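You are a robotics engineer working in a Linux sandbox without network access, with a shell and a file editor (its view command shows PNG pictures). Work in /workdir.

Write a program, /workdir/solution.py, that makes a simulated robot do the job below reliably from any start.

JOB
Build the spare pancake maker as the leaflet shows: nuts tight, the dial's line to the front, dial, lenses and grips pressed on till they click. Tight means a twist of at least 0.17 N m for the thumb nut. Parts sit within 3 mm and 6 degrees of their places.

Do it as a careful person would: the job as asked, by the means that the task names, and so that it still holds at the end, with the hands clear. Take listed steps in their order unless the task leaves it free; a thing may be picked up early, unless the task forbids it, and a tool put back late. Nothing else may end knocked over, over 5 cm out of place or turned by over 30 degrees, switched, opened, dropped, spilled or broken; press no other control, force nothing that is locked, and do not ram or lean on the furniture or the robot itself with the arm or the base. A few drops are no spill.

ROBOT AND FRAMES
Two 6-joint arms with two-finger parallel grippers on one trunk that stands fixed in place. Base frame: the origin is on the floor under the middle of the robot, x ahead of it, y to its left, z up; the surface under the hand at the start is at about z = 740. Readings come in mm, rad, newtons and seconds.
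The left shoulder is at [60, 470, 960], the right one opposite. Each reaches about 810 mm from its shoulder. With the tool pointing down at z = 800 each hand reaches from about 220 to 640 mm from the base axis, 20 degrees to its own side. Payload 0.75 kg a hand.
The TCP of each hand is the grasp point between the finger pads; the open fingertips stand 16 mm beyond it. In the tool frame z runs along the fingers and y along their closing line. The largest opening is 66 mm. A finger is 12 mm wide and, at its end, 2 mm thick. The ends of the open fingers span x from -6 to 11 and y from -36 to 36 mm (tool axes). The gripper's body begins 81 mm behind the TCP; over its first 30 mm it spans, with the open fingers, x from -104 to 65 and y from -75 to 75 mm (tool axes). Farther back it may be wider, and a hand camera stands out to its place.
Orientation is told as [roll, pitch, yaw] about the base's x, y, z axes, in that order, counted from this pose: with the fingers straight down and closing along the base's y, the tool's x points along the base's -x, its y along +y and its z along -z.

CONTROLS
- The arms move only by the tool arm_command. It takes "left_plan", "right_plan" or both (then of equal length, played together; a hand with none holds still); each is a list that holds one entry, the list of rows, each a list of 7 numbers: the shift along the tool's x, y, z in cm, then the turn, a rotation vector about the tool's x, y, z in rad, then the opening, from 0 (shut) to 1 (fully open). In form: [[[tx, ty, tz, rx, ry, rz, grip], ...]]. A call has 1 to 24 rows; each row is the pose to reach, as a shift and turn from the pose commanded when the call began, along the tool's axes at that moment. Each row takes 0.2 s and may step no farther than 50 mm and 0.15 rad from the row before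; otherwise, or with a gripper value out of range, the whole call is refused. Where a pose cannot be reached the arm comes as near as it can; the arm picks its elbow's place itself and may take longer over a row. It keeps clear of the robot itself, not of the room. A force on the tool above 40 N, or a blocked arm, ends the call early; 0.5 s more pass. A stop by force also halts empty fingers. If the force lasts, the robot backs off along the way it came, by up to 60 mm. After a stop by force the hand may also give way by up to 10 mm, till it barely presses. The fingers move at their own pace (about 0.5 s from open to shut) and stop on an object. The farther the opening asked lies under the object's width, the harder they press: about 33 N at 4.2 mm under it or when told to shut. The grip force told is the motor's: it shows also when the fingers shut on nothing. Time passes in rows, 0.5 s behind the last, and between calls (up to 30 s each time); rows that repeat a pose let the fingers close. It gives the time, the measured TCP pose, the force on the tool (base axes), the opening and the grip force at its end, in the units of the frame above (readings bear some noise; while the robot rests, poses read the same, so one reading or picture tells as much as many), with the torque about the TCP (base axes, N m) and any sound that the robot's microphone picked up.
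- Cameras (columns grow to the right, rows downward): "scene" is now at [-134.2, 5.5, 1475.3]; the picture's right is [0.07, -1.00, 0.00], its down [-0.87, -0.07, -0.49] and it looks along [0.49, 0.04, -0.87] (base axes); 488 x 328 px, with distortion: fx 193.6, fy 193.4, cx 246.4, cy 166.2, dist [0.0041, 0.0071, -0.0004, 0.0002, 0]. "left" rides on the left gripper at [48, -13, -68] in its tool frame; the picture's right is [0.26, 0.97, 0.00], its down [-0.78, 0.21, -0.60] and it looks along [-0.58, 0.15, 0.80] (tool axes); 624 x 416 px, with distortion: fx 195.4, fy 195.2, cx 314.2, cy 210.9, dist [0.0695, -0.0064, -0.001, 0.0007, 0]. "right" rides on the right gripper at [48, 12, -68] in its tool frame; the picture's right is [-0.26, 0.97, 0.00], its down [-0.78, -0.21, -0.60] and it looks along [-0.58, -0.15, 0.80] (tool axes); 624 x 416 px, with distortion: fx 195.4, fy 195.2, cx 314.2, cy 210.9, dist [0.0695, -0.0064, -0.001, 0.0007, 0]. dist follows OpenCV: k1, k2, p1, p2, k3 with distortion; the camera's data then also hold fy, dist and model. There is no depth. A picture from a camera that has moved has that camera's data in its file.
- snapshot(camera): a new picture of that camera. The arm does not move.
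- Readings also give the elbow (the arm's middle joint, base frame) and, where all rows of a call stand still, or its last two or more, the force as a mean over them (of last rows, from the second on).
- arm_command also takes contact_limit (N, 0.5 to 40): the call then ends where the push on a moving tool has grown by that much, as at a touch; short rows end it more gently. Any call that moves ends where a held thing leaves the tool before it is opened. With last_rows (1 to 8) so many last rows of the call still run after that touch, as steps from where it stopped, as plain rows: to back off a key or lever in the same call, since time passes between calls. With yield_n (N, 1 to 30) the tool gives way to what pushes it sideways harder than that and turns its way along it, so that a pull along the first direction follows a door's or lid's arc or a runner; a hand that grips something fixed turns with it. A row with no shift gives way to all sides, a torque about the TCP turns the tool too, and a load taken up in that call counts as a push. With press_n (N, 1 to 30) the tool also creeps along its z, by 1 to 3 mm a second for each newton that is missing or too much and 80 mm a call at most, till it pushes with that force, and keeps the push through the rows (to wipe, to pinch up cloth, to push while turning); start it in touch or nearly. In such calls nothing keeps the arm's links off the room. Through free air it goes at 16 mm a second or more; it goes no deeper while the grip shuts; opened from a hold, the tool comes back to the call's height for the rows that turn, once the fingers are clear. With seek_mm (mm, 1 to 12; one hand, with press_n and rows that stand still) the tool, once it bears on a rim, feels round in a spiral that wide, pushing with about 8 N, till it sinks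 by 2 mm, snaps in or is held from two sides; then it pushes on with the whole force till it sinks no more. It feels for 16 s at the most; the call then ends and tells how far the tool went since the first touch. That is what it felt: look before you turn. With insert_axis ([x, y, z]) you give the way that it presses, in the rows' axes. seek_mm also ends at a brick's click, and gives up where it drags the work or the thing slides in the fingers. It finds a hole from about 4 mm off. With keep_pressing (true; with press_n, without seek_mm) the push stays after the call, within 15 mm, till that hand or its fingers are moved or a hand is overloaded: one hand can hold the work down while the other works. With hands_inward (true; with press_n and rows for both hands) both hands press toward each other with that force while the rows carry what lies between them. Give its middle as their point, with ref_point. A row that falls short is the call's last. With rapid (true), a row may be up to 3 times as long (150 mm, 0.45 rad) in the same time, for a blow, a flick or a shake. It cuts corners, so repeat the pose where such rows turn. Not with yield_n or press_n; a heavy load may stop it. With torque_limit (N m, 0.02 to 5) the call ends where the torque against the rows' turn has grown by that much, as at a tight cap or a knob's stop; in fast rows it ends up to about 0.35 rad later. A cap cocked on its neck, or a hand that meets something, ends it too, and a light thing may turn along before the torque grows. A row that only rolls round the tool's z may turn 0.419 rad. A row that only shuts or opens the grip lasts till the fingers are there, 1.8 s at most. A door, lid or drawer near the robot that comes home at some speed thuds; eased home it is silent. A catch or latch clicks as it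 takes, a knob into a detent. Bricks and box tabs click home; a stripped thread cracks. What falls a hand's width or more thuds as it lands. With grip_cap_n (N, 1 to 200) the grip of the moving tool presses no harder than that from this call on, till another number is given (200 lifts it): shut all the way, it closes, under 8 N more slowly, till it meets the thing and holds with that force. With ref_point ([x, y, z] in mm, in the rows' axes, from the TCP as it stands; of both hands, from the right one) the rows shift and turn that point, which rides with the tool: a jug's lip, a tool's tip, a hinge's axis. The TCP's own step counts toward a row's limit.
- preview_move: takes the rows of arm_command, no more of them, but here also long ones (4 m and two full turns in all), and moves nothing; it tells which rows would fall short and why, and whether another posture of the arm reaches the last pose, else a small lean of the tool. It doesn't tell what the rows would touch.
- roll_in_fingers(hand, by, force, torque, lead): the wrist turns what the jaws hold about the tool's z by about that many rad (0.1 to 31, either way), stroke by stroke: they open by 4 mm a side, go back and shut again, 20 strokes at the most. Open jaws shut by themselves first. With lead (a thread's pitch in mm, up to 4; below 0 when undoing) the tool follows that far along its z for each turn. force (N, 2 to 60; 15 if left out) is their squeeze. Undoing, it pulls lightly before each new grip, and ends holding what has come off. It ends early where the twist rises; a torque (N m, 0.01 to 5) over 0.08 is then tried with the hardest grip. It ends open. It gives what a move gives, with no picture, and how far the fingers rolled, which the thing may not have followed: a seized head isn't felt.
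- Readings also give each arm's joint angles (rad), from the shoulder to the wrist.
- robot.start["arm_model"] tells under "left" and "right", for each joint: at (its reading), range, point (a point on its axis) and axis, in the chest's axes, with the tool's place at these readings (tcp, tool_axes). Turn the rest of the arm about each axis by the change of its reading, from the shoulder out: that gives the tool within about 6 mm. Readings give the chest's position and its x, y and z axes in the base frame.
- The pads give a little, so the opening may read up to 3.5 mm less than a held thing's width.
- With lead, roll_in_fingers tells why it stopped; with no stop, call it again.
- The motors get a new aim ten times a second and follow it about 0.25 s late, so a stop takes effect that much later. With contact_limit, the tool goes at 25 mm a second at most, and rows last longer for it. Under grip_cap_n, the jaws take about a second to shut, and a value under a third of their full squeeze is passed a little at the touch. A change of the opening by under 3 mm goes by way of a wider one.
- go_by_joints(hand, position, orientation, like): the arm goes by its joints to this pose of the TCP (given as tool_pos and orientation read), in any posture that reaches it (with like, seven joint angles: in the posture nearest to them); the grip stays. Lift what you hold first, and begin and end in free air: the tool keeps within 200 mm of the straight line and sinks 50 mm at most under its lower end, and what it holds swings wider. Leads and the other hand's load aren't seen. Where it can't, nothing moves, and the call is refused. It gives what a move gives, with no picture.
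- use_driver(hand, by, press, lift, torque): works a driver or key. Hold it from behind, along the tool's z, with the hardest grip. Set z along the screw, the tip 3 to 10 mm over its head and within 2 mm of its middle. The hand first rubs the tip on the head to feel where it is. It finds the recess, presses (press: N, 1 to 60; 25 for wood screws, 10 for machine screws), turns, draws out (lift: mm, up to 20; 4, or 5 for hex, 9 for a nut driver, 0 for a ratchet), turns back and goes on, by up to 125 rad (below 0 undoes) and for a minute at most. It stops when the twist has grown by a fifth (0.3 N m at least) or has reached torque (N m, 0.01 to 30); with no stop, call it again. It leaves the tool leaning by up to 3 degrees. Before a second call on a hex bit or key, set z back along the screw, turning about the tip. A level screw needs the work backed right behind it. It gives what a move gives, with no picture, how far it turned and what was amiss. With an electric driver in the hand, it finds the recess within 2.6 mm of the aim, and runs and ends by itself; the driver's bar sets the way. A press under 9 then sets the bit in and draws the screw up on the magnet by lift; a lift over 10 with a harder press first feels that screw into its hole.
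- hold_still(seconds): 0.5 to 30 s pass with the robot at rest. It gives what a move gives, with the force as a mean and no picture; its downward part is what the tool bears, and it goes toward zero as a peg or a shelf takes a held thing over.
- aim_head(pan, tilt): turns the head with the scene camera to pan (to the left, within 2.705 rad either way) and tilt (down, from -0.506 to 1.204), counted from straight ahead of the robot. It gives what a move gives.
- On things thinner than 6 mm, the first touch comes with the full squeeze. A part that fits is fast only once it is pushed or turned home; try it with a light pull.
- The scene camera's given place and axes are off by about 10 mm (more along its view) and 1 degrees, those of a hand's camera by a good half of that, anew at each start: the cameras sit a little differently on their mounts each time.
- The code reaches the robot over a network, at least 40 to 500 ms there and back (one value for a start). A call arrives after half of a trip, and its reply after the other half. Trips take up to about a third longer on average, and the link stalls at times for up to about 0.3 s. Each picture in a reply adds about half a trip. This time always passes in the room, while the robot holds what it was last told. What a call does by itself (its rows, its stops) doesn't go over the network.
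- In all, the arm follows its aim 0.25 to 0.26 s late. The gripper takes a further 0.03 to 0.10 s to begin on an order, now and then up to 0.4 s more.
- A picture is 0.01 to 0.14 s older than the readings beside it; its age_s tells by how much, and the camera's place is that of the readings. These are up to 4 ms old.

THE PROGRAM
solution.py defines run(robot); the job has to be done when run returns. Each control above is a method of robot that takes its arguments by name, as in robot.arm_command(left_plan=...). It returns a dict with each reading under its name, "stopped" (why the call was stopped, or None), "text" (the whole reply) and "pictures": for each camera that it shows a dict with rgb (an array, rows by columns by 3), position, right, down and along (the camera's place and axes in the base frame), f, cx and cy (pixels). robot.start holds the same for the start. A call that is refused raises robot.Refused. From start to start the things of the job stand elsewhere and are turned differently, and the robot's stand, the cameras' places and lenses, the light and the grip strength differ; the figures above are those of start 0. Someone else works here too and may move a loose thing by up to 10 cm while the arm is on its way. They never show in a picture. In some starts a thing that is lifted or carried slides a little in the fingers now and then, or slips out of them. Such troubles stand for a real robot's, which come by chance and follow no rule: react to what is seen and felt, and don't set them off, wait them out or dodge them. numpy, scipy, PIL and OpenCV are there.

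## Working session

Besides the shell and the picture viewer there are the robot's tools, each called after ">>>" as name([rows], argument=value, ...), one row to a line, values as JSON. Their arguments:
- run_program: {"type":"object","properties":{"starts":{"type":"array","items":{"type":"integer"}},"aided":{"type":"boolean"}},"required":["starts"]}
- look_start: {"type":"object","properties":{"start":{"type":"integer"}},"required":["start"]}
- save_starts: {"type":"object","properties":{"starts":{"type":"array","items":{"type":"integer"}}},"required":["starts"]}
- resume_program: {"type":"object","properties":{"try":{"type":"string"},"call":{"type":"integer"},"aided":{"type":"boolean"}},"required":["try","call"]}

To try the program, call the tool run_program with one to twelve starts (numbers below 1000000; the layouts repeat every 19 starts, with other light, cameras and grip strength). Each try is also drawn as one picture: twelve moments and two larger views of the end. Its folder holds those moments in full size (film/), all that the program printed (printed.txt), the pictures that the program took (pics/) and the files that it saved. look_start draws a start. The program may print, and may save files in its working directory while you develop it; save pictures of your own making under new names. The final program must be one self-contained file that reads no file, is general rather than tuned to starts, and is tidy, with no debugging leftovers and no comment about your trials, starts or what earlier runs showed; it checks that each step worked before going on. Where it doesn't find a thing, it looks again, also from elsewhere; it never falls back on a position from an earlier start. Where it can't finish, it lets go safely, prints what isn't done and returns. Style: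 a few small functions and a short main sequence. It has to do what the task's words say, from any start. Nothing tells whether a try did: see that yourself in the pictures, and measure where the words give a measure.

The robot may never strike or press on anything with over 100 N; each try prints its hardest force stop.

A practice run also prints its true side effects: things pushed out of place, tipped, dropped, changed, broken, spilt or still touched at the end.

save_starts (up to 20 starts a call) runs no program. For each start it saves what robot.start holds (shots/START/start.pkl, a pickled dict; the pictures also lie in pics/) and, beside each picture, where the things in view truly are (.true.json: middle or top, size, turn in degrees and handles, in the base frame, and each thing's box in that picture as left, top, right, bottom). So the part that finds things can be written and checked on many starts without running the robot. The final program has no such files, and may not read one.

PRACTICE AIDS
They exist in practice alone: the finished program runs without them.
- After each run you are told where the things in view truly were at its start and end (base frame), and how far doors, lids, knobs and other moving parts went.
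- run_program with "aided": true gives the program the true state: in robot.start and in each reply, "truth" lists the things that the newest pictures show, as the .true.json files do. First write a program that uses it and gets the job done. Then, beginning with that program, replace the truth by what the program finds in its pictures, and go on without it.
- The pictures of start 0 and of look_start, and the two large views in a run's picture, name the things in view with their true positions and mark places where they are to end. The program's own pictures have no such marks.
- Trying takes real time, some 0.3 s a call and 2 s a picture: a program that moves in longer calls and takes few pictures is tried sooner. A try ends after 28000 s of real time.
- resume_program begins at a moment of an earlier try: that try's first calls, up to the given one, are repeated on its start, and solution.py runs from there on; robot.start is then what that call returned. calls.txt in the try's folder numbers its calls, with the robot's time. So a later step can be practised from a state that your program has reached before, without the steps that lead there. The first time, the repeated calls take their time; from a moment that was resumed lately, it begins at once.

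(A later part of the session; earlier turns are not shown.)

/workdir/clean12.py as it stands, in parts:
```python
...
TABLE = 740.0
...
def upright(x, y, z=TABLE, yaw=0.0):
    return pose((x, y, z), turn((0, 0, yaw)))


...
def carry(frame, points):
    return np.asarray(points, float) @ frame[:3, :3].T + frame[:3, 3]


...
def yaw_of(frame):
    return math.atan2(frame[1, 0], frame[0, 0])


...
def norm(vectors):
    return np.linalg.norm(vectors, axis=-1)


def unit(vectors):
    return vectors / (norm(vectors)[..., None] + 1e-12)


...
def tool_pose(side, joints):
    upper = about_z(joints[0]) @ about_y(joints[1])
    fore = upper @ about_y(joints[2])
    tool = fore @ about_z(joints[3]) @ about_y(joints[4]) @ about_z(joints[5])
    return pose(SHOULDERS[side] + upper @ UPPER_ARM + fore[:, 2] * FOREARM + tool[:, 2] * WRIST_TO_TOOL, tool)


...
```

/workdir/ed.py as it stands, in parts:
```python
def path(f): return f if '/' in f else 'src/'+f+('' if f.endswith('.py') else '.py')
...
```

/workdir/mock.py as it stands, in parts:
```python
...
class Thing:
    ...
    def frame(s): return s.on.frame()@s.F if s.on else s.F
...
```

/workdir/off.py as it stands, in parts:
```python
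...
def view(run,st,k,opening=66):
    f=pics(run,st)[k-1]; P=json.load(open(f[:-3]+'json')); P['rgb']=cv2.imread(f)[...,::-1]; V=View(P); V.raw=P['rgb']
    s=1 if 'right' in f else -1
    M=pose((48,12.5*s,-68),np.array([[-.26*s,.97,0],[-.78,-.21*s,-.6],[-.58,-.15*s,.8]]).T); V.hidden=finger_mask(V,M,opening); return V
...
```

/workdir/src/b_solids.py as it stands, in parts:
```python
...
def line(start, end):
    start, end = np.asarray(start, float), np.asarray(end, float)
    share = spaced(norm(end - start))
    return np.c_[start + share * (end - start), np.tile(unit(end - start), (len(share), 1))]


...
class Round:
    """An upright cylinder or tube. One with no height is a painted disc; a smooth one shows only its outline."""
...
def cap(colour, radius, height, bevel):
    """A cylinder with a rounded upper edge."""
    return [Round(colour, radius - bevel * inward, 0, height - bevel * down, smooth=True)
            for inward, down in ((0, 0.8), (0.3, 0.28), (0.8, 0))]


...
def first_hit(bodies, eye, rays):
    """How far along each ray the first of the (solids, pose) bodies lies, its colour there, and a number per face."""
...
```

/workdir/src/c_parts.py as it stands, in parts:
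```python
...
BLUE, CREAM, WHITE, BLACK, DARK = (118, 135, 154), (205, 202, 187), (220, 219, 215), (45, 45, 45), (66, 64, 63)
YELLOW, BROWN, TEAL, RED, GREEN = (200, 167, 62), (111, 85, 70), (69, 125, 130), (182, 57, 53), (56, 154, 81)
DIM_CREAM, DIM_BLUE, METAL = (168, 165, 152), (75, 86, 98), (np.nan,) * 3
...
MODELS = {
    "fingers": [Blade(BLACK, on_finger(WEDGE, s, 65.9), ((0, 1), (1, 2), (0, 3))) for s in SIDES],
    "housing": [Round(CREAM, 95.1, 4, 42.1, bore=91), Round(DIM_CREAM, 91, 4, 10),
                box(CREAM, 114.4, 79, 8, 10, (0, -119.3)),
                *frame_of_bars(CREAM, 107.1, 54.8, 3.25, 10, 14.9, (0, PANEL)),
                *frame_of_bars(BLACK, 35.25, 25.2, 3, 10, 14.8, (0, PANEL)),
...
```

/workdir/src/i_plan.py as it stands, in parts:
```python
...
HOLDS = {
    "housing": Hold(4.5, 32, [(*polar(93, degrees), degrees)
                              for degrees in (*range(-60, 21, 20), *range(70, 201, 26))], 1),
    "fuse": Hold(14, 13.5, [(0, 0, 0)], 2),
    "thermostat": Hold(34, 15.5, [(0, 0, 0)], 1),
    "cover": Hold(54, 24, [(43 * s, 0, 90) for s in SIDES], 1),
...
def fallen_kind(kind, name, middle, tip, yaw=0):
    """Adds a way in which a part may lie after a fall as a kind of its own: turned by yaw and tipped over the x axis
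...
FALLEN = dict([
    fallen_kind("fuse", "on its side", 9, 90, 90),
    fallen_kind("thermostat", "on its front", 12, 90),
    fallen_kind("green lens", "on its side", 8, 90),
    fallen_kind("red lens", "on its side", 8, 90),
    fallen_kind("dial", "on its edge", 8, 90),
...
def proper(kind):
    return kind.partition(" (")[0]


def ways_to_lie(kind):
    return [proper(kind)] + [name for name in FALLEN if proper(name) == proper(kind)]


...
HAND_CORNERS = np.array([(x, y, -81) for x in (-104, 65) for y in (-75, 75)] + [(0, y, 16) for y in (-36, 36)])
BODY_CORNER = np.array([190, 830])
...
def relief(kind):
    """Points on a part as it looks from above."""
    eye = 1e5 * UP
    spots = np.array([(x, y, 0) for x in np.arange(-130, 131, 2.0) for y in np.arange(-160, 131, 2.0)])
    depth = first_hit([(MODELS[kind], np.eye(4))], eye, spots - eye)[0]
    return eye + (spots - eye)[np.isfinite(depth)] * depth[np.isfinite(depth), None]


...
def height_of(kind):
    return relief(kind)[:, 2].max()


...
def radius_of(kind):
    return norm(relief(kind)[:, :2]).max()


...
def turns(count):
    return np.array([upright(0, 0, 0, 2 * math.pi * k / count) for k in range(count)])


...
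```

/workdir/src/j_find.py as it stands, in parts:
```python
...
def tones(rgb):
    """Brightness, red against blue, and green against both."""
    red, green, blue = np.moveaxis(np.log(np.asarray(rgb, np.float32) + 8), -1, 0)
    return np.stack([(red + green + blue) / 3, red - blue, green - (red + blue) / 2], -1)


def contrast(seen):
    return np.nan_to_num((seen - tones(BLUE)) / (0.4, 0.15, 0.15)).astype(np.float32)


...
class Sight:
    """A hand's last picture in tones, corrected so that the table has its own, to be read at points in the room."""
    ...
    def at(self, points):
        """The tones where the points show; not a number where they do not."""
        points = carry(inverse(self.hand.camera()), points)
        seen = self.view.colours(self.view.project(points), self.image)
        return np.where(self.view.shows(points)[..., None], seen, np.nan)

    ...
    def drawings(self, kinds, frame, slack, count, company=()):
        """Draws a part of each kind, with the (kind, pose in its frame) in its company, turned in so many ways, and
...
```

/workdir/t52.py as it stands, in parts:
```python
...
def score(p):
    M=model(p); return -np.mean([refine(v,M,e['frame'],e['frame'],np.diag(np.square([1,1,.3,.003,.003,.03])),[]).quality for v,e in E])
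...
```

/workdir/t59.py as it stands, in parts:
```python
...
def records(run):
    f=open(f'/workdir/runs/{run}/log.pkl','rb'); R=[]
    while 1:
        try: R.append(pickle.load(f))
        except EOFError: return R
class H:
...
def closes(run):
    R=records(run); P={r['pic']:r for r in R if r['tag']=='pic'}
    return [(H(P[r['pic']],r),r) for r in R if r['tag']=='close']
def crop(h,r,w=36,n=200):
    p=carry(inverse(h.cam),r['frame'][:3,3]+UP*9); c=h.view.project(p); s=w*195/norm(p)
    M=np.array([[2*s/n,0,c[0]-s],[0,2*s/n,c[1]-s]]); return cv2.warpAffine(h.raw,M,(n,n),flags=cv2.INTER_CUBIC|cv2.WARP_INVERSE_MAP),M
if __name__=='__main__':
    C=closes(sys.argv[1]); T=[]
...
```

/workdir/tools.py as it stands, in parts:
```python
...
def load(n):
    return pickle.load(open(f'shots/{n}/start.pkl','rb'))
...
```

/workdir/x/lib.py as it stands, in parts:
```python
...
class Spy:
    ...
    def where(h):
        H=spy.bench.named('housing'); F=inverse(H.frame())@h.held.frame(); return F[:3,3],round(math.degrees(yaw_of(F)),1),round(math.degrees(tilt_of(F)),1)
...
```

View /workdir/v/b.png

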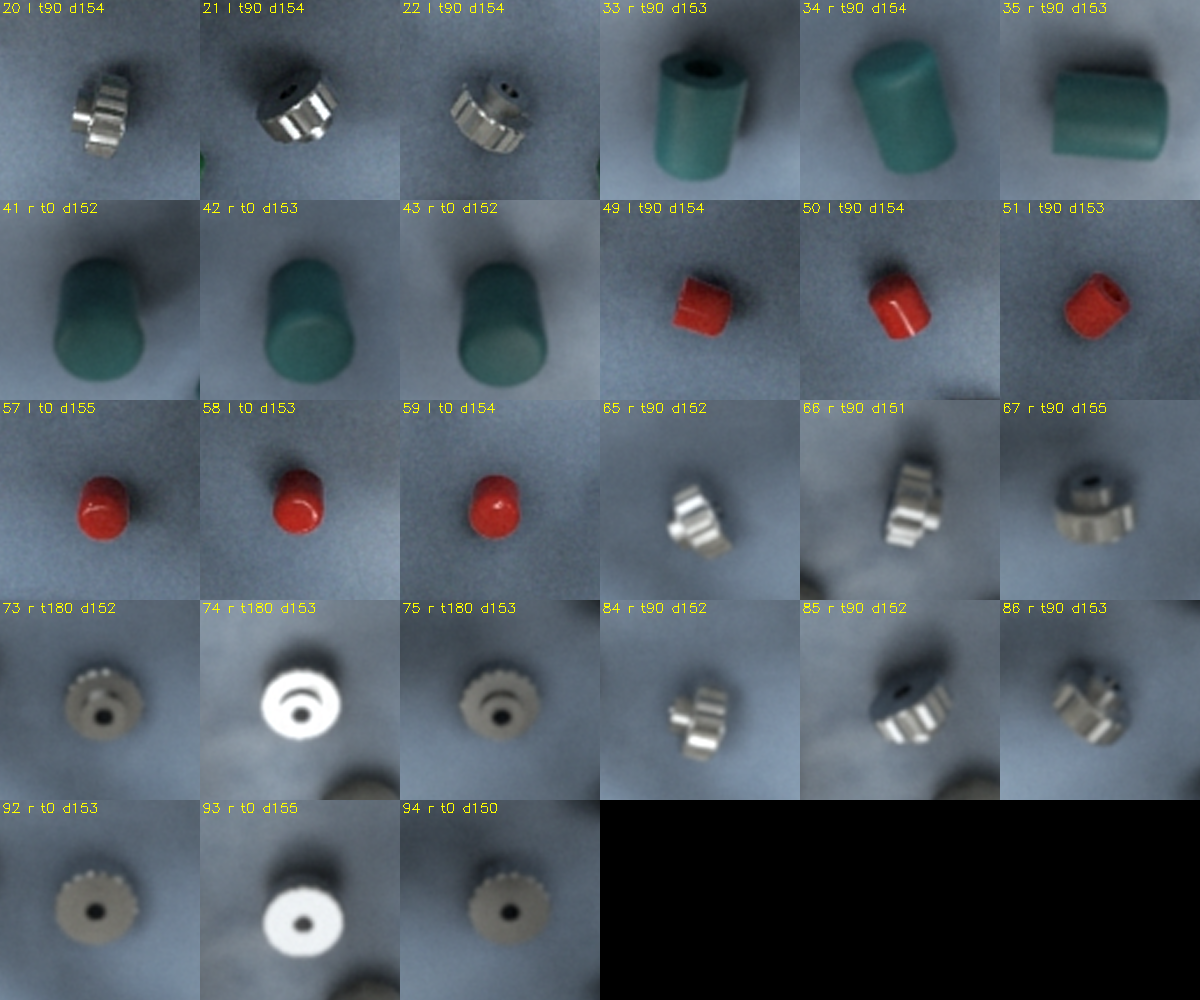

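View /workdir/v/a.png

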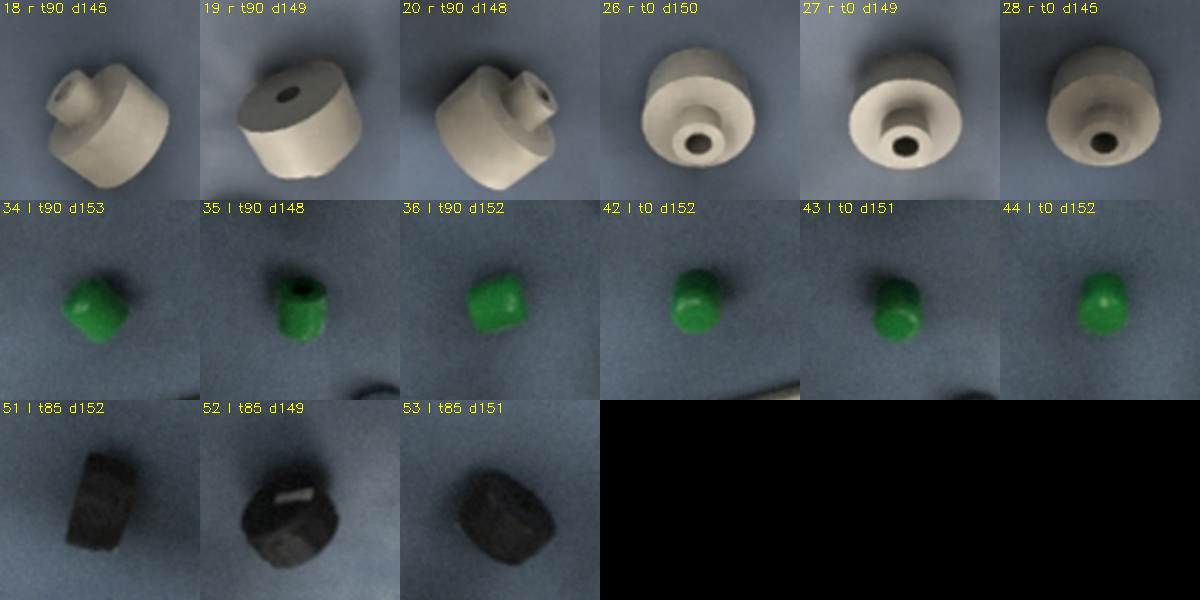

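```bash
cd /workdir && export OMP_NUM_THREADS=1 && cat > t60.py <<'E'
from t59 import *
np.set_printoptions(suppress=True,linewidth=200,precision=2)
def triples(runs):
    out=[]
    for run in runs:
        C=closes(run); out+=[C[i:i+3] for i in range(0,len(C)-2,3)]
    return out
def label(r):
    t=r['truth'][1]; return 'up' if t<30 else 'down' if t>150 else 'side'
def report(T,score):
    for tr in T:
        r=tr[0][1]; kinds=ways_to_lie(r['kind']); S=0
        for h,rr in tr:
            D=Sight(h).drawings(kinds,upright(*r['frame'][:3,3]),8,24); S=S+np.array([score(d) for d in D])
        res={}
        for d,s in zip(D,S):
            A=(d.frame@FALLEN.get(d.kind,np.eye(4)))[:3,2]
            k='up' if A[2]>.9 else 'down' if A[2]<-.9 else 'side' if label(r)!='side' or A[:2]@unit(r['axis'][:2])>.9 else 'flip' if A[:2]@unit(r['axis'][:2])<-.9 else 'other'
            res[k]=max(res.get(k,-9),s/3)
        best=max(res,key=res.get); print(r['pic'],r['h'][0],proper(r['kind']).ljust(10),label(r).ljust(4),'OK ' if best==label(r) else 'BAD',f'{res[label(r)]-max(v for k,v in res.items() if k!=label(r)):+.3f}',' '.join(f'{k}={v:.3f}' for k,v in res.items()))
if __name__=='__main__': report(triples(['031_start0','031_start5']),lambda d:d.share)
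E
python t60.py; grep -n "meet the robot" -B12 runs/031_start0/trace.txt | cut -c1-200 | tail -16
```

```text
20 l nut        side OK  +0.021 up=-0.179 other=0.051 side=0.072 flip=0.050 down=-0.086
33 r grip       side OK  +0.013 up=0.601 other=0.505 side=0.644 flip=0.631
41 r grip       up   OK  +0.195 up=0.695 side=0.500
49 l red lens   side BAD -0.001 up=0.885 other=0.875 side=0.931 flip=0.932
57 l red lens   up   OK  +0.054 up=0.953 side=0.899
65 r nut        side OK  +0.031 up=-0.094 other=0.161 flip=0.169 side=0.200 down=0.013
73 r nut        down BAD -0.042 up=0.359 side=0.339 down=0.317
84 r nut        side OK  +0.029 up=-0.088 flip=0.141 other=0.142 side=0.171 down=-0.016
92 r nut        up   OK  +0.007 up=0.358 side=0.351 down=0.324
18 r insulator  side OK  +0.044 up=0.630 other=0.695 side=0.763 flip=0.719
26 r insulator  up   OK  +0.126 up=0.767 side=0.641
34 l green lens side OK  +0.003 up=0.809 other=0.782 flip=0.839 side=0.842
42 l green lens up   OK  +0.059 up=0.881 side=0.822
51 l dial       side BAD -0.003 up=0.728 flip=0.796 other=0.747 side=0.793 down=0.782
80-[66 p22 172s] - pick
81-[66 p22 172s] - grasp
82-[69 p23 182s] see nut (on its rim) ok q=0.65 chi=5 [-2.1 5.4 1.3] [ 0.1 -0. -0.6]
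83-[69 p23 182s] see nut (on its rim) ok q=0.69 chi=0 [ 0.1 0.1 -0.1] [ 0. -0. -2.6]
84-[70 p23 184s] settle 1 [ -3.4 -3.1 -31.4] -> [0.9 0.3 0.1] [-0.1 -0.1 0. ] bias [ 0.2 -0.4 -3.8 -3.9 2.8 -2. ]
85-[71 p24 184s] see nut (on its rim) ok q=0.63 chi=0 [0.1 0.3 0.5] [ 0. -0. -0.1]
86-[71 p24 184s] settle 0 [ 0.8 0.5 -1.6] -> [ 0.8 0.5 -1.6] [-0. -0.1 -0.1] bias [ 0.2 -0.4 -3.8 -3.9 2.8 -2. ]
87-[72 p24 186s] settle 0 [ 0.9 -0.1 -0.8] -> [ 0.9 -0.1 -0.8] [ 0. -0.3 0. ] bias [ 0.1 0.3 -4.3 -3.7 1.2 -1.4]
88-[73 p24 188s] opening 21.4
89-[75 p25 190s] see nut (on its rim) ok q=0.86 chi=0 [-0. -0.4 0.1] [ 0. -0. 0.2]
90-[75 p25 190s] held [0.86, 0.87, 0.86] 
91-[75 p25 190s] in hand [-0. -0.6 -0.5 -0. 0.1 0.3] 21.4
92:[77 p25 197s] < arm_command ["left hand out of reach, approached as far as the arm can: row 4 (row 4: the arm would meet the robot's body; short by 9.0 mm and 0.0 rad)"] None
```

```bash
cd /workdir && export OMP_NUM_THREADS=1 && ls runs | sed 's/_start.*//' | uniq -c | tr '\n' ' '; ls runs/027*/log.pkl runs/024*/log.pkl | wc -l; cat > t61.py <<'E'
# collects single views of upright small parts from earlier aided runs
from t59 import *
out=[]
for run in sorted(glob.glob('/workdir/runs/027*')+glob.glob('/workdir/runs/024*')):
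    R=records(os.path.basename(run)) if (os:=__import__('os')) else 0
    P={r['pic']:r for r in R if r['tag']=='pic'}; seen=Counter(); cast={}
    for r in R:
        if r['tag']!='see' or 'cam' not in r: continue
        if r['h'] not in cast:
            h=H(P[r['pic']],dict(r,cast=None)); Sight(h); cast[r['h']]=h.cast
        F=r['cam']@r['frame']
        if r['ok'] and not r['held'] and abs(F[2,3]-TABLE)<3 and len(ways_to_lie(r['kind']))>1 and 115<norm(r['frame'][:3,3])<190 and unit(r['frame'][:3,3])[2]>.85 and seen[r['kind']]<2:
            seen[r['kind']]+=1; out.append((P[r['pic']],dict(r,cast=cast[r['h']],frame=upright(*F[:2,3],TABLE,yaw_of(F)),truth=(0,0,0),run=run[-11:])))
pickle.dump(out,open('ups.pkl','wb')); print(Counter(r['kind'] for p,r in out))
T=[]
for p,r in out:
    if r['kind']=='nut':
        im,_=crop(H(p,r),r,28,150); T.append(im)
while len(T)%8: T.append(0*T[0])
cv2.imwrite('v/a.png',np.vstack([np.hstack(T[i:i+8]) for i in range(0,len(T),8)])[...,::-1])
E
python t61.py
```

```text
      1 002       1 003       1 004       1 005       1 006       1 007       2 008      12 009       2 010       1 011       3 012       1 013       1 014       1 015       4 016       8 017       3 018       4 019       1 020       1 021       1 022       1 023      10 024       1 025       1 026      10 027      10 028       2 029      10 030       2 031 20
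Counter({'thermostat': 40, 'nut': 38, 'insulator': 36, 'fuse': 34, 'grip': 34, 'green lens': 33, 'dial': 31, 'red lens': 29})
```

View /workdir/v/a.png

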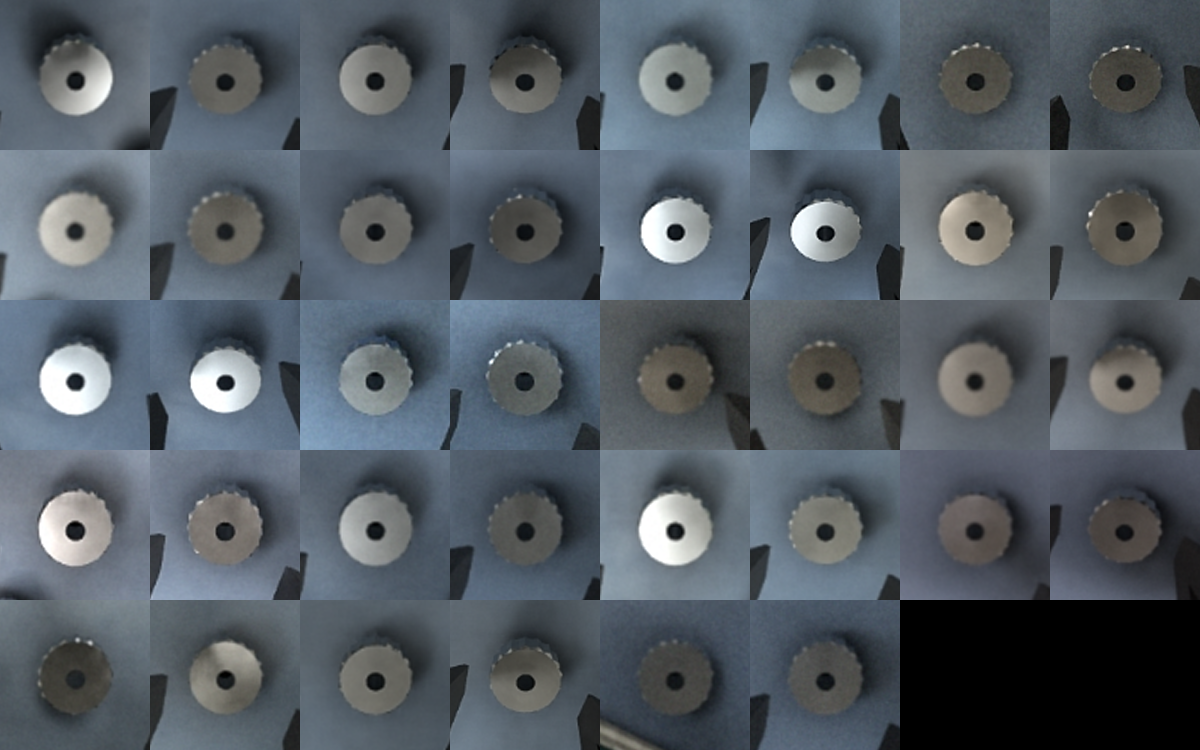

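```bash
cd /workdir && export OMP_NUM_THREADS=1 && cat > t62.py <<'E'
from t60 import *
import t59,time
G=vars(t59)
def socket(r,c=BLACK): return Round(c,r,-.1,-.1)
def dim(c,k): return tuple(k*np.array(c))
def setup(variant=1):
    M=MODELS
    if variant:
        for k,c in (('green lens',GREEN),('red lens',RED)): M[k]=([Round(c,7.75,0.3,14,smooth=True)] if variant==1 else cap(c,7.75,14.5,2))+[socket(3.3,dim(c,.45))]
        M['grip']=cap(TEAL,13,34,4)+[socket(5.5)]; M['insulator']=M['insulator'][:3]+[socket(3.9)]; M['nut']=M['nut'][:3]+[socket(3.15)]
    FALLEN.update(dict([fallen_kind("green lens", "on its side", 8, 90),fallen_kind("red lens", "on its side", 8, 90),fallen_kind("insulator", "on its side", 11, 90),fallen_kind("nut", "on its rim", 10.5, 90),
      fallen_kind("nut", "upside down", 9, 180),fallen_kind("grip", "on its side", 19, 90),fallen_kind("nut","aslant",9.5,31),fallen_kind("green lens","upside down",8,180),fallen_kind("red lens","upside down",8,180),fallen_kind("grip","upside down",17,180)]))
def render(h,frame,kinds,slack=8,count=24):
    s=Sight(h); eye,cell=h.cam[:3,3],max(radius_of(k)+height_of(k)/2+6 for k in kinds)/28
    span=np.arange(-28-slack,29+slack)*cell
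    points=np.stack(np.meshgrid(span,span,height_of(kinds[0])/2,indexing="ij"),-1)[:,:,0]+frame[:3,3]
    seen,rays=contrast(s.at(points)),points[slack:slack+57,slack:slack+57].reshape(-1,3)-eye; blur=norm(frame[:3,3]-eye)/h.view.focal[0]/cell; out=[]
    for k in kinds:
        for t in frame@turns(count)[:max(count//HOLDS[k].symmetry,1)]:
            _,c,f=first_hit([(MODELS[k],t)],eye,rays); c=np.where(np.isnan(c),np.where((f%2==1)[:,None],180,DIM_BLUE),c).reshape(57,57,3)
            out.append((k,t,contrast(tones(cv2.GaussianBlur(c,(0,0),blur)))))
    return seen,out,cell,blur
def hp(x,s): return x-cv2.GaussianBlur(x,(0,0),s)
def sc(seen,drawn,sig,ncc,w=(1,1,1)):
    w=np.array(w,np.float32); near=cv2.dilate(norm(drawn),np.ones((9,9)))>.5
    if sig: seen,drawn=hp(seen,sig),hp(drawn,sig)
    seen,drawn=seen*w,drawn*w
    c=cv2.matchTemplate(seen,drawn,cv2.TM_CCORR); e=(drawn**2).sum(); S=(seen[8:65,8:65]**2).sum()
    return c.max()/math.sqrt(e*S) if ncc else (2*c.max()-e)/S
def cases(runs,ups=True):
    out=[]
    for tr in triples(runs):
        r=tr[0][1]
        if r['truth']: out.append((f"{r['pic']} {proper(r['kind'])}",r,[render(h,upright(*r['frame'][:3,3]),ways_to_lie(r['kind'])) for h,_ in tr]))
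    for p,r in pickle.load(open('ups.pkl','rb'))[::2] if ups else ():
        out.append((r['kind'],r,[render(H(p,r),r['frame'],ways_to_lie(r['kind']))]))
    return out
def judge(C,f,name):
    M={}; line=[]
    for tag,r,views in C:
        S=np.mean([[f(seen,d) for k,t,d in D] for seen,D,_,_ in views],0); res={}; t=r['truth'][1]; lab='aslant' if 20<t<50 else label(r)
        for (k,F,d),s in zip(views[0][1],S):
            A=(F@FALLEN.get(k,np.eye(4)))[:3,2]
            k='up' if A[2]>.9 else 'aslant' if A[2]>.5 else 'down' if A[2]<-.9 else 'side' if lab!='side' or A[:2]@unit(r['axis'][:2])>.9 else 'flip' if A[:2]@unit(r['axis'][:2])<-.9 else 'other'
            res[k]=max(res.get(k,-9),s)
        rival=max((k for k in res if k!=lab),key=res.get); m=res[lab]-res[rival]
        if len(views)>1: line.append(f"{tag.split()[0]}{tag.split()[1][:3]}:{m*1000:+.0f}{rival[0]}")
        else: M.setdefault(tag,[]).append((m,rival[0]))
    print(name,' '.join(line)); print('    ',' '.join(f"{k[:5]}:{min(v)[0]*1000:+.0f}{min(v)[1]}/{np.median([x[0] for x in v])*1000:+.0f}({sum(x[0]<0 for x in v)})" for k,v in M.items()))
if __name__=='__main__':
    for variant in (1,2):
        setup(variant); relief.cache_clear(); C=cases(['031_start0','031_start5']); print('variant',variant)
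        for sig,ncc in ((0,0),(0,1),(2,1),(4,1),(4,0),(8,1)): judge(C,lambda s,d:sc(s,d,sig,ncc),f'sig{sig} ncc{ncc}')
E
time python t62.py
```

```text
variant 1
sig0 ncc0 20nut:+53f 33gri:+25f 41gri:+70d 49red:-1f 57red:+5d 65nut:+58f 73nut:+28u 84nut:+80f 92nut:+19d 18ins:+53f 26ins:+116s 34gre:+7f 42gre:+3d 51dia:-11d
     fuse:+37s/+79(0) therm:+76s/+143(0) red l:-0d/+3(3) grip:+52s/+81(0) nut:-27a/-5(12) insul:+27s/+95(0) green:-15d/+1(7) dial:-21d/+14(5)
sig0 ncc1 20nut:+57f 33gri:+14f 41gri:+45d 49red:-1f 57red:+2d 65nut:+49f 73nut:+22u 84nut:+63a 92nut:+16d 18ins:+34f 26ins:+83s 34gre:+4f 42gre:+2d 51dia:-5d
     fuse:+21s/+35(0) therm:+54s/+78(0) red l:-0d/+1(4) grip:+40s/+56(0) nut:-23a/-4(12) insul:+33s/+69(0) green:-10d/+0(8) dial:-10d/+9(5)
sig2 ncc1 20nut:+145f 33gri:+57f 41gri:+204d 49red:-6f 57red:-5d 65nut:+222f 73nut:+194u 84nut:+205f 92nut:+142d 18ins:+153f 26ins:+463s 34gre:+33f 42gre:+10d 51dia:+4f
     fuse:+128s/+254(0) therm:+382s/+493(0) red l:-16d/+5(3) grip:+114d/+256(0) nut:-72a/-9(11) insul:+270s/+392(0) green:-11d/+10(2) dial:+211d/+281(0)
sig4 ncc1 20nut:+170f 33gri:+40f 41gri:+213d 49red:-4f 57red:+2d 65nut:+230f 73nut:+132u 84nut:+234f 92nut:+89d 18ins:+130f 26ins:+374s 34gre:+26f 42gre:+16d 51dia:+10f
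     fuse:+141s/+209(0) therm:+281s/+408(0) red l:-3d/+8(2) grip:+131d/+237(0) nut:-36a/+0(8) insul:+219s/+295(0) green:+8d/+19(0) dial:+168d/+208(0)
sig4 ncc0 20nut:+226f 33gri:+76f 41gri:+589s 49red:-9f 57red:+8d 65nut:+354f 73nut:+251u 84nut:+496f 92nut:+183d 18ins:+250f 26ins:+599s 34gre:+54f 42gre:+45d 51dia:+29f
     fuse:+240s/+375(0) therm:+337s/+645(0) red l:-1d/+23(1) grip:+211s/+525(0) nut:-71a/+5(9) insul:+229s/+427(0) green:+25d/+50(0) dial:+177d/+294(0)
sig8 ncc1 20nut:+128f 33gri:+29f 41gri:+178d 49red:-2f 57red:+6d 65nut:+154f 73nut:+65u 84nut:+174f 92nut:+60d 18ins:+102f 26ins:+244s 34gre:+13f 42gre:+15d 51dia:-0f
     fuse:+89s/+113(0) therm:+156s/+233(0) red l:+3d/+8(0) grip:+71s/+148(0) nut:-20a/+13(3) insul:+123s/+163(0) green:+12d/+21(0) dial:+86s/+123(0)
variant 2
sig0 ncc0 20nut:+53f 33gri:+25f 41gri:+70d 49red:-6f 57red:+1d 65nut:+58f 73nut:+28u 84nut:+80f 92nut:+19d 18ins:+53f 26ins:+116s 34gre:+9f 42gre:-1d 51dia:-11d
     fuse:+37s/+79(0) therm:+76s/+143(0) red l:-8d/+2(6) grip:+52s/+81(0) nut:-27a/-5(12) insul:+27s/+95(0) green:-17d/-1(8) dial:-21d/+14(5)
sig0 ncc1 20nut:+57f 33gri:+14f 41gri:+45d 49red:-2f 57red:+1d 65nut:+49f 73nut:+22u 84nut:+63a 92nut:+16d 18ins:+34f 26ins:+83s 34gre:+5f 42gre:+1d 51dia:-5d
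     fuse:+21s/+35(0) therm:+54s/+78(0) red l:-4d/+2(6) grip:+40s/+56(0) nut:-23a/-4(12) insul:+33s/+69(0) green:-10d/-1(9) dial:-10d/+9(5)
sig2 ncc1 20nut:+145f 33gri:+57f 41gri:+204d 49red:-11f 57red:-5d 65nut:+222f 73nut:+194u 84nut:+205f 92nut:+142d 18ins:+153f 26ins:+463s 34gre:+40f 42gre:+11d 51dia:+4f
     fuse:+128s/+254(0) therm:+382s/+493(0) red l:-31d/-4(9) grip:+114d/+256(0) nut:-72a/-9(11) insul:+270s/+392(0) green:-27d/+12(5) dial:+211d/+281(0)
sig4 ncc1 20nut:+170f 33gri:+40f 41gri:+213d 49red:-8f 57red:+1d 65nut:+230f 73nut:+132u 84nut:+234f 92nut:+89d 18ins:+130f 26ins:+374s 34gre:+30f 42gre:+22d 51dia:+10f
     fuse:+141s/+209(0) therm:+281s/+408(0) red l:-6d/+6(3) grip:+131d/+237(0) nut:-36a/+0(8) insul:+219s/+295(0) green:-7d/+20(3) dial:+168d/+208(0)
sig4 ncc0 20nut:+226f 33gri:+76f 41gri:+589s 49red:-16f 57red:+8d 65nut:+354f 73nut:+251u 84nut:+496f 92nut:+183d 18ins:+250f 26ins:+599s 34gre:+62f 42gre:+63d 51dia:+29f
     fuse:+240s/+375(0) therm:+337s/+645(0) red l:-3d/+23(2) grip:+211s/+525(0) nut:-71a/+5(9) insul:+229s/+427(0) green:+4d/+44(0) dial:+177d/+294(0)
sig8 ncc1 20nut:+128f 33gri:+29f 41gri:+178d 49red:-5f 57red:+6d 65nut:+154f 73nut:+65u 84nut:+174f 92nut:+60d 18ins:+102f 26ins:+244s 34gre:+16f 42gre:+17d 51dia:-0f
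     fuse:+89s/+113(0) therm:+156s/+233(0) red l:-1d/+10(2) grip:+71s/+148(0) nut:-20a/+13(3) insul:+123s/+163(0) green:+1d/+20(0) dial:+86s/+123(0)
real	2m6.874s
user	2m5.812s
sys	0m0.979s
```

```bash
cd /workdir && sed -n '74,79p' runs/031_start0/calls.txt | cut -c1-420; grep -l "meet the robot" runs/*/trace.txt | tr '\n' ' '; cat > t63.py <<'E'
from t59 import *
np.set_printoptions(suppress=True,linewidth=200,precision=2)
R=records('031_start0')
M=[r for r in R if r['tag']=='move' and 70<r['n']<82]
for r in M: T=tool_pose(r['h'],r['q']); print(r['n'],'from',r['q'],T[:3,3],'z',T[:3,2],'x',T[:3,0],'corners',(carry(T,HAND_CORNERS)[:,[0,2]]-BODY_CORNER).max(-1).min(),'wrist',carry(T,(0,0,-200)))
E
python t63.py; python - <<'E'
import pickle
s=pickle.load(open('/workdir/shots/0/start.pkl','rb')); print([k for k in s]); print(s['arm_model'].keys())
E
```

```text
74 189.6 s arm_command
75 189.6 s snapshot
76 195.4 s arm_command
77 196.8 s arm_command
78 197.6 s arm_command
79 199.3 s arm_command
runs/024_start39/trace.txt runs/031_start0/trace.txt 72 from [-0.55  0.71  1.66 -0.84  1.12  2.3 ] [351.49 133.71 787.94] z [-0.46 -0.5  -0.73] x [ 0.52  0.52 -0.68] corners 90.88448080539376 wrist [443.42 234.12 934.46]
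74 from [-0.55  0.76  1.65 -0.85  1.09  2.34] [351.91 134.74 764.6 ] z [-0.46 -0.5  -0.73] x [ 0.52  0.52 -0.68] corners 91.2858628882218 wrist [443.91 234.7  911.39]
79 from [-1.15  0.46  2.    1.06  0.71  1.12] [336.16 128.88 813.41] z [ 0.62  0.02 -0.79] x [0.79 0.02 0.62] corners 12.602714524280088 wrist [213.11 125.77 971.05]
['stopped', 'text', 't', 'left_tool_pos', 'left_orientation', 'left_ft_force', 'left_wrist_torque', 'left_opening', 'left_grip_force', 'left_joint angles', 'left_elbow', 'right_tool_pos', 'right_orientation', 'right_ft_force', 'right_wrist_torque', 'right_opening', 'right_grip_force', 'right_joint angles', 'right_elbow', 'chest position', 'chest axes', 'head pan, tilt', 'pictures', 'arm_model']
dict_keys(['left', 'right'])
```

View /workdir/runs/031_start0/film.png

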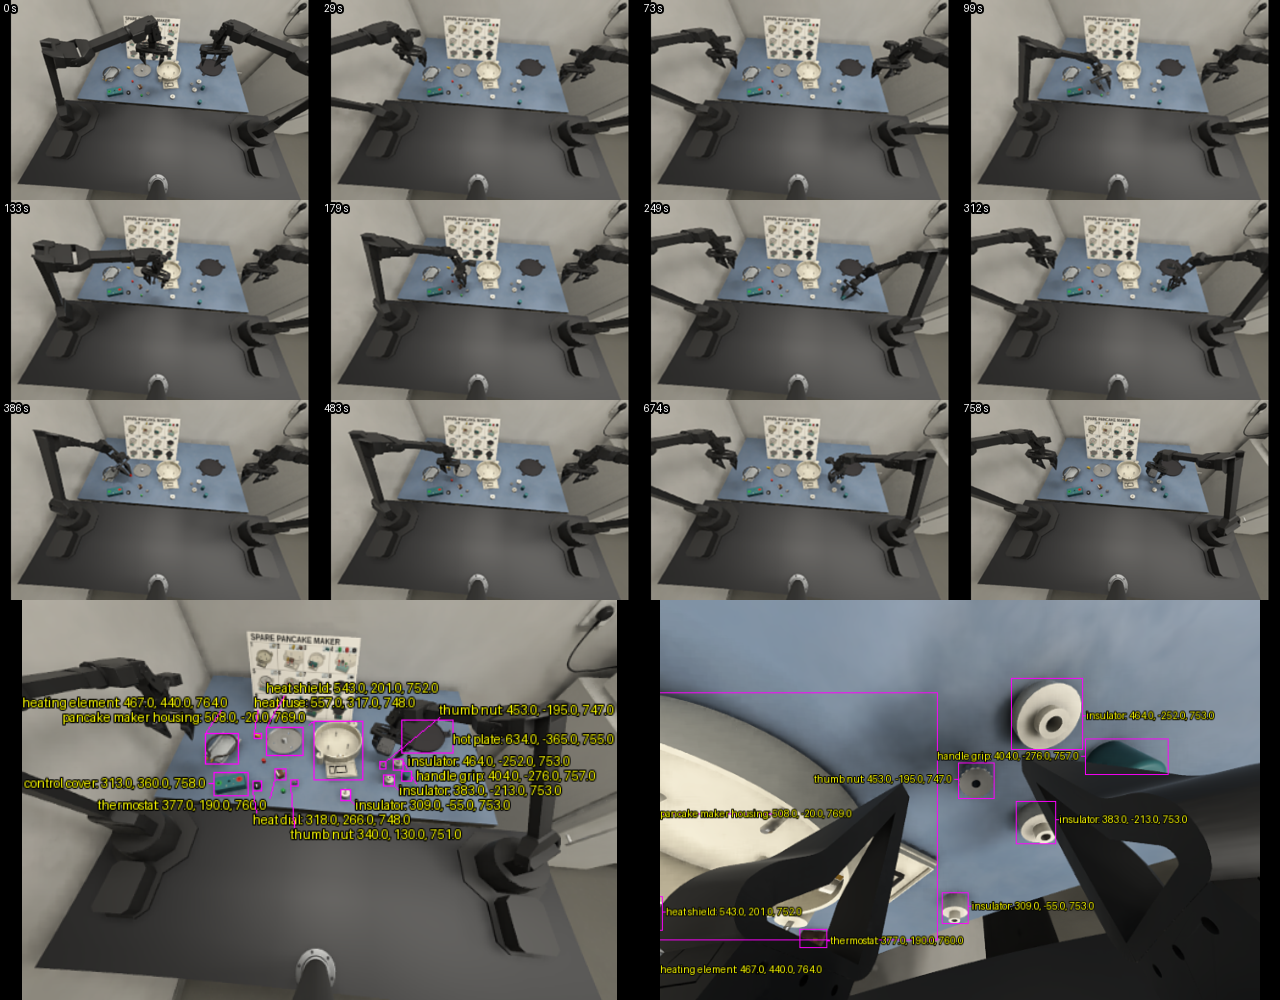

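```bash
cd /workdir && cat halts.py; ls runs/030_start101; head -c 600 runs/030_start101/calls.txt; grep -h "left the tool" runs/024*/trace.txt runs/027*/trace.txt | cut -c1-150 | head -20
```

```text
"""halts.py RUN START... : pictures round each resync that is not a nut stop"""
import sys,subprocess,cv2,numpy as np,os
rows=[]
for st in sys.argv[2:]:
    calls=[l.split() for l in open(f'runs/{sys.argv[1]}_start{st}/calls.txt')]; n=0; ks=[]
    for i,c in enumerate(calls):
        n+='snapshot' in c
        if 'go_by_joints' in c and i>2: ks.append((n,int(c[0])))
    print(st,ks)
    for n,c in ks[:int(os.environ.get('N',1))]:
        subprocess.run(['python','sheet.py',sys.argv[1],st,','.join(str(k) for k in range(n-2,n+6))],env=dict(os.environ,W='210',C='8',O='v/t.png',CROP='(130,20,500,300)'),capture_output=True)
        rows.append(cv2.imread('v/t.png'))
cv2.imwrite('v/a.png',np.vstack(rows))
calls.txt
film
film.png
pics
printed.txt
solution.py
1 2.0 s go_by_joints
2 3.9 s go_by_joints
3 8.1 s arm_command
4 8.3 s snapshot
5 18.0 s arm_command
6 18.2 s snapshot
7 27.8 s arm_command
8 28.0 s snapshot
9 35.6 s arm_command
10 35.8 s snapshot
11 43.1 s arm_command
12 43.3 s snapshot
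13 50.7 s arm_command
14 52.8 s arm_command
15 52.9 s snapshot
16 55.9 s arm_command
17 59.2 s arm_command
18 63.5 s arm_command
19 63.6 s snapshot
20 68.8 s arm_command
21 69.0 s snapshot
22 73.4 s arm_command
23 73.6 s snapshot
24 79.1 s arm_command
25 79.3 s snapshot
26 85.2 s arm_command
27 85.3 s snapshot
28 92.6 s arm_command
29 94.6 s arm_command
30 94.[796 p173 1588s] < arm_command ['stopped in row 4 (left hand): the held thing left the tool; the commanded pose is now the measured one'] stopped in r
[998 p198 1972s] < arm_command ['stopped in row 7 (left hand): the held thing left the tool; the commanded pose is now the measured one'] stopped in r
[1017 p199 2002s] < arm_command ['stopped in row 7 (left hand): the held thing left the tool; the commanded pose is now the measured one'] stopped in 
[1037 p200 2033s] < arm_command ['stopped in row 4 (left hand): the held thing left the tool; the commanded pose is now the measured one'] stopped in 
[1037 p200 2033s] !!!! TROUBLE an arm halted: stopped in row 4 (left hand): the held thing left the tool; the commanded pose is now the measured one [
[1059 p203 2073s] < arm_command ['stopped in row 4 (left hand): the held thing left the tool; the commanded pose is now the measured one'] stopped in 
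[1059 p203 2073s] !!!! TROUBLE an arm halted: stopped in row 4 (left hand): the held thing left the tool; the commanded pose is now the measured one [
[903 p171 1926s] < arm_command ['stopped in row 3 (right hand): the held thing left the tool; the commanded pose is now the measured one'] stopped in 
[903 p171 1926s] !!!! TROUBLE an arm halted: stopped in row 3 (right hand): the held thing left the tool; the commanded pose is now the measured one [
[88 p26 220s] < arm_command ['stopped in row 7 (left hand): the held thing left the tool; the commanded pose is now the measured one'] stopped in row 
[88 p26 220s] !!!! TROUBLE an arm halted: stopped in row 7 (left hand): the held thing left the tool; the commanded pose is now the measured one ['wor
[865 p179 1588s] < arm_command ['stopped in row 1 (left hand): the held thing left the tool; the commanded pose is now the measured one'] stopped in r
[886 p180 1624s] < arm_command ['stopped in row 7 (left hand): the held thing left the tool; the commanded pose is now the measured one'] stopped in r
[489 p110 994s] < arm_command ['stopped in row 8 (right hand): the held thing left the tool; the commanded pose is now the measured one'] stopped in r
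[489 p110 994s] !!!! TROUBLE an arm halted: stopped in row 8 (right hand): the held thing left the tool; the commanded pose is now the measured one ['
[680 p142 1362s] < arm_command ['stopped in row 3 (left hand): the held thing left the tool; the commanded pose is now the measured one'] stopped in r
[680 p142 1362s] !!!! TROUBLE an arm halted: stopped in row 3 (left hand): the held thing left the tool; the commanded pose is now the measured one ['
[527 p123 955s] < arm_command ['stopped in row 7 (left hand): the held thing left the tool; the commanded pose is now the measured one'] stopped in ro
```

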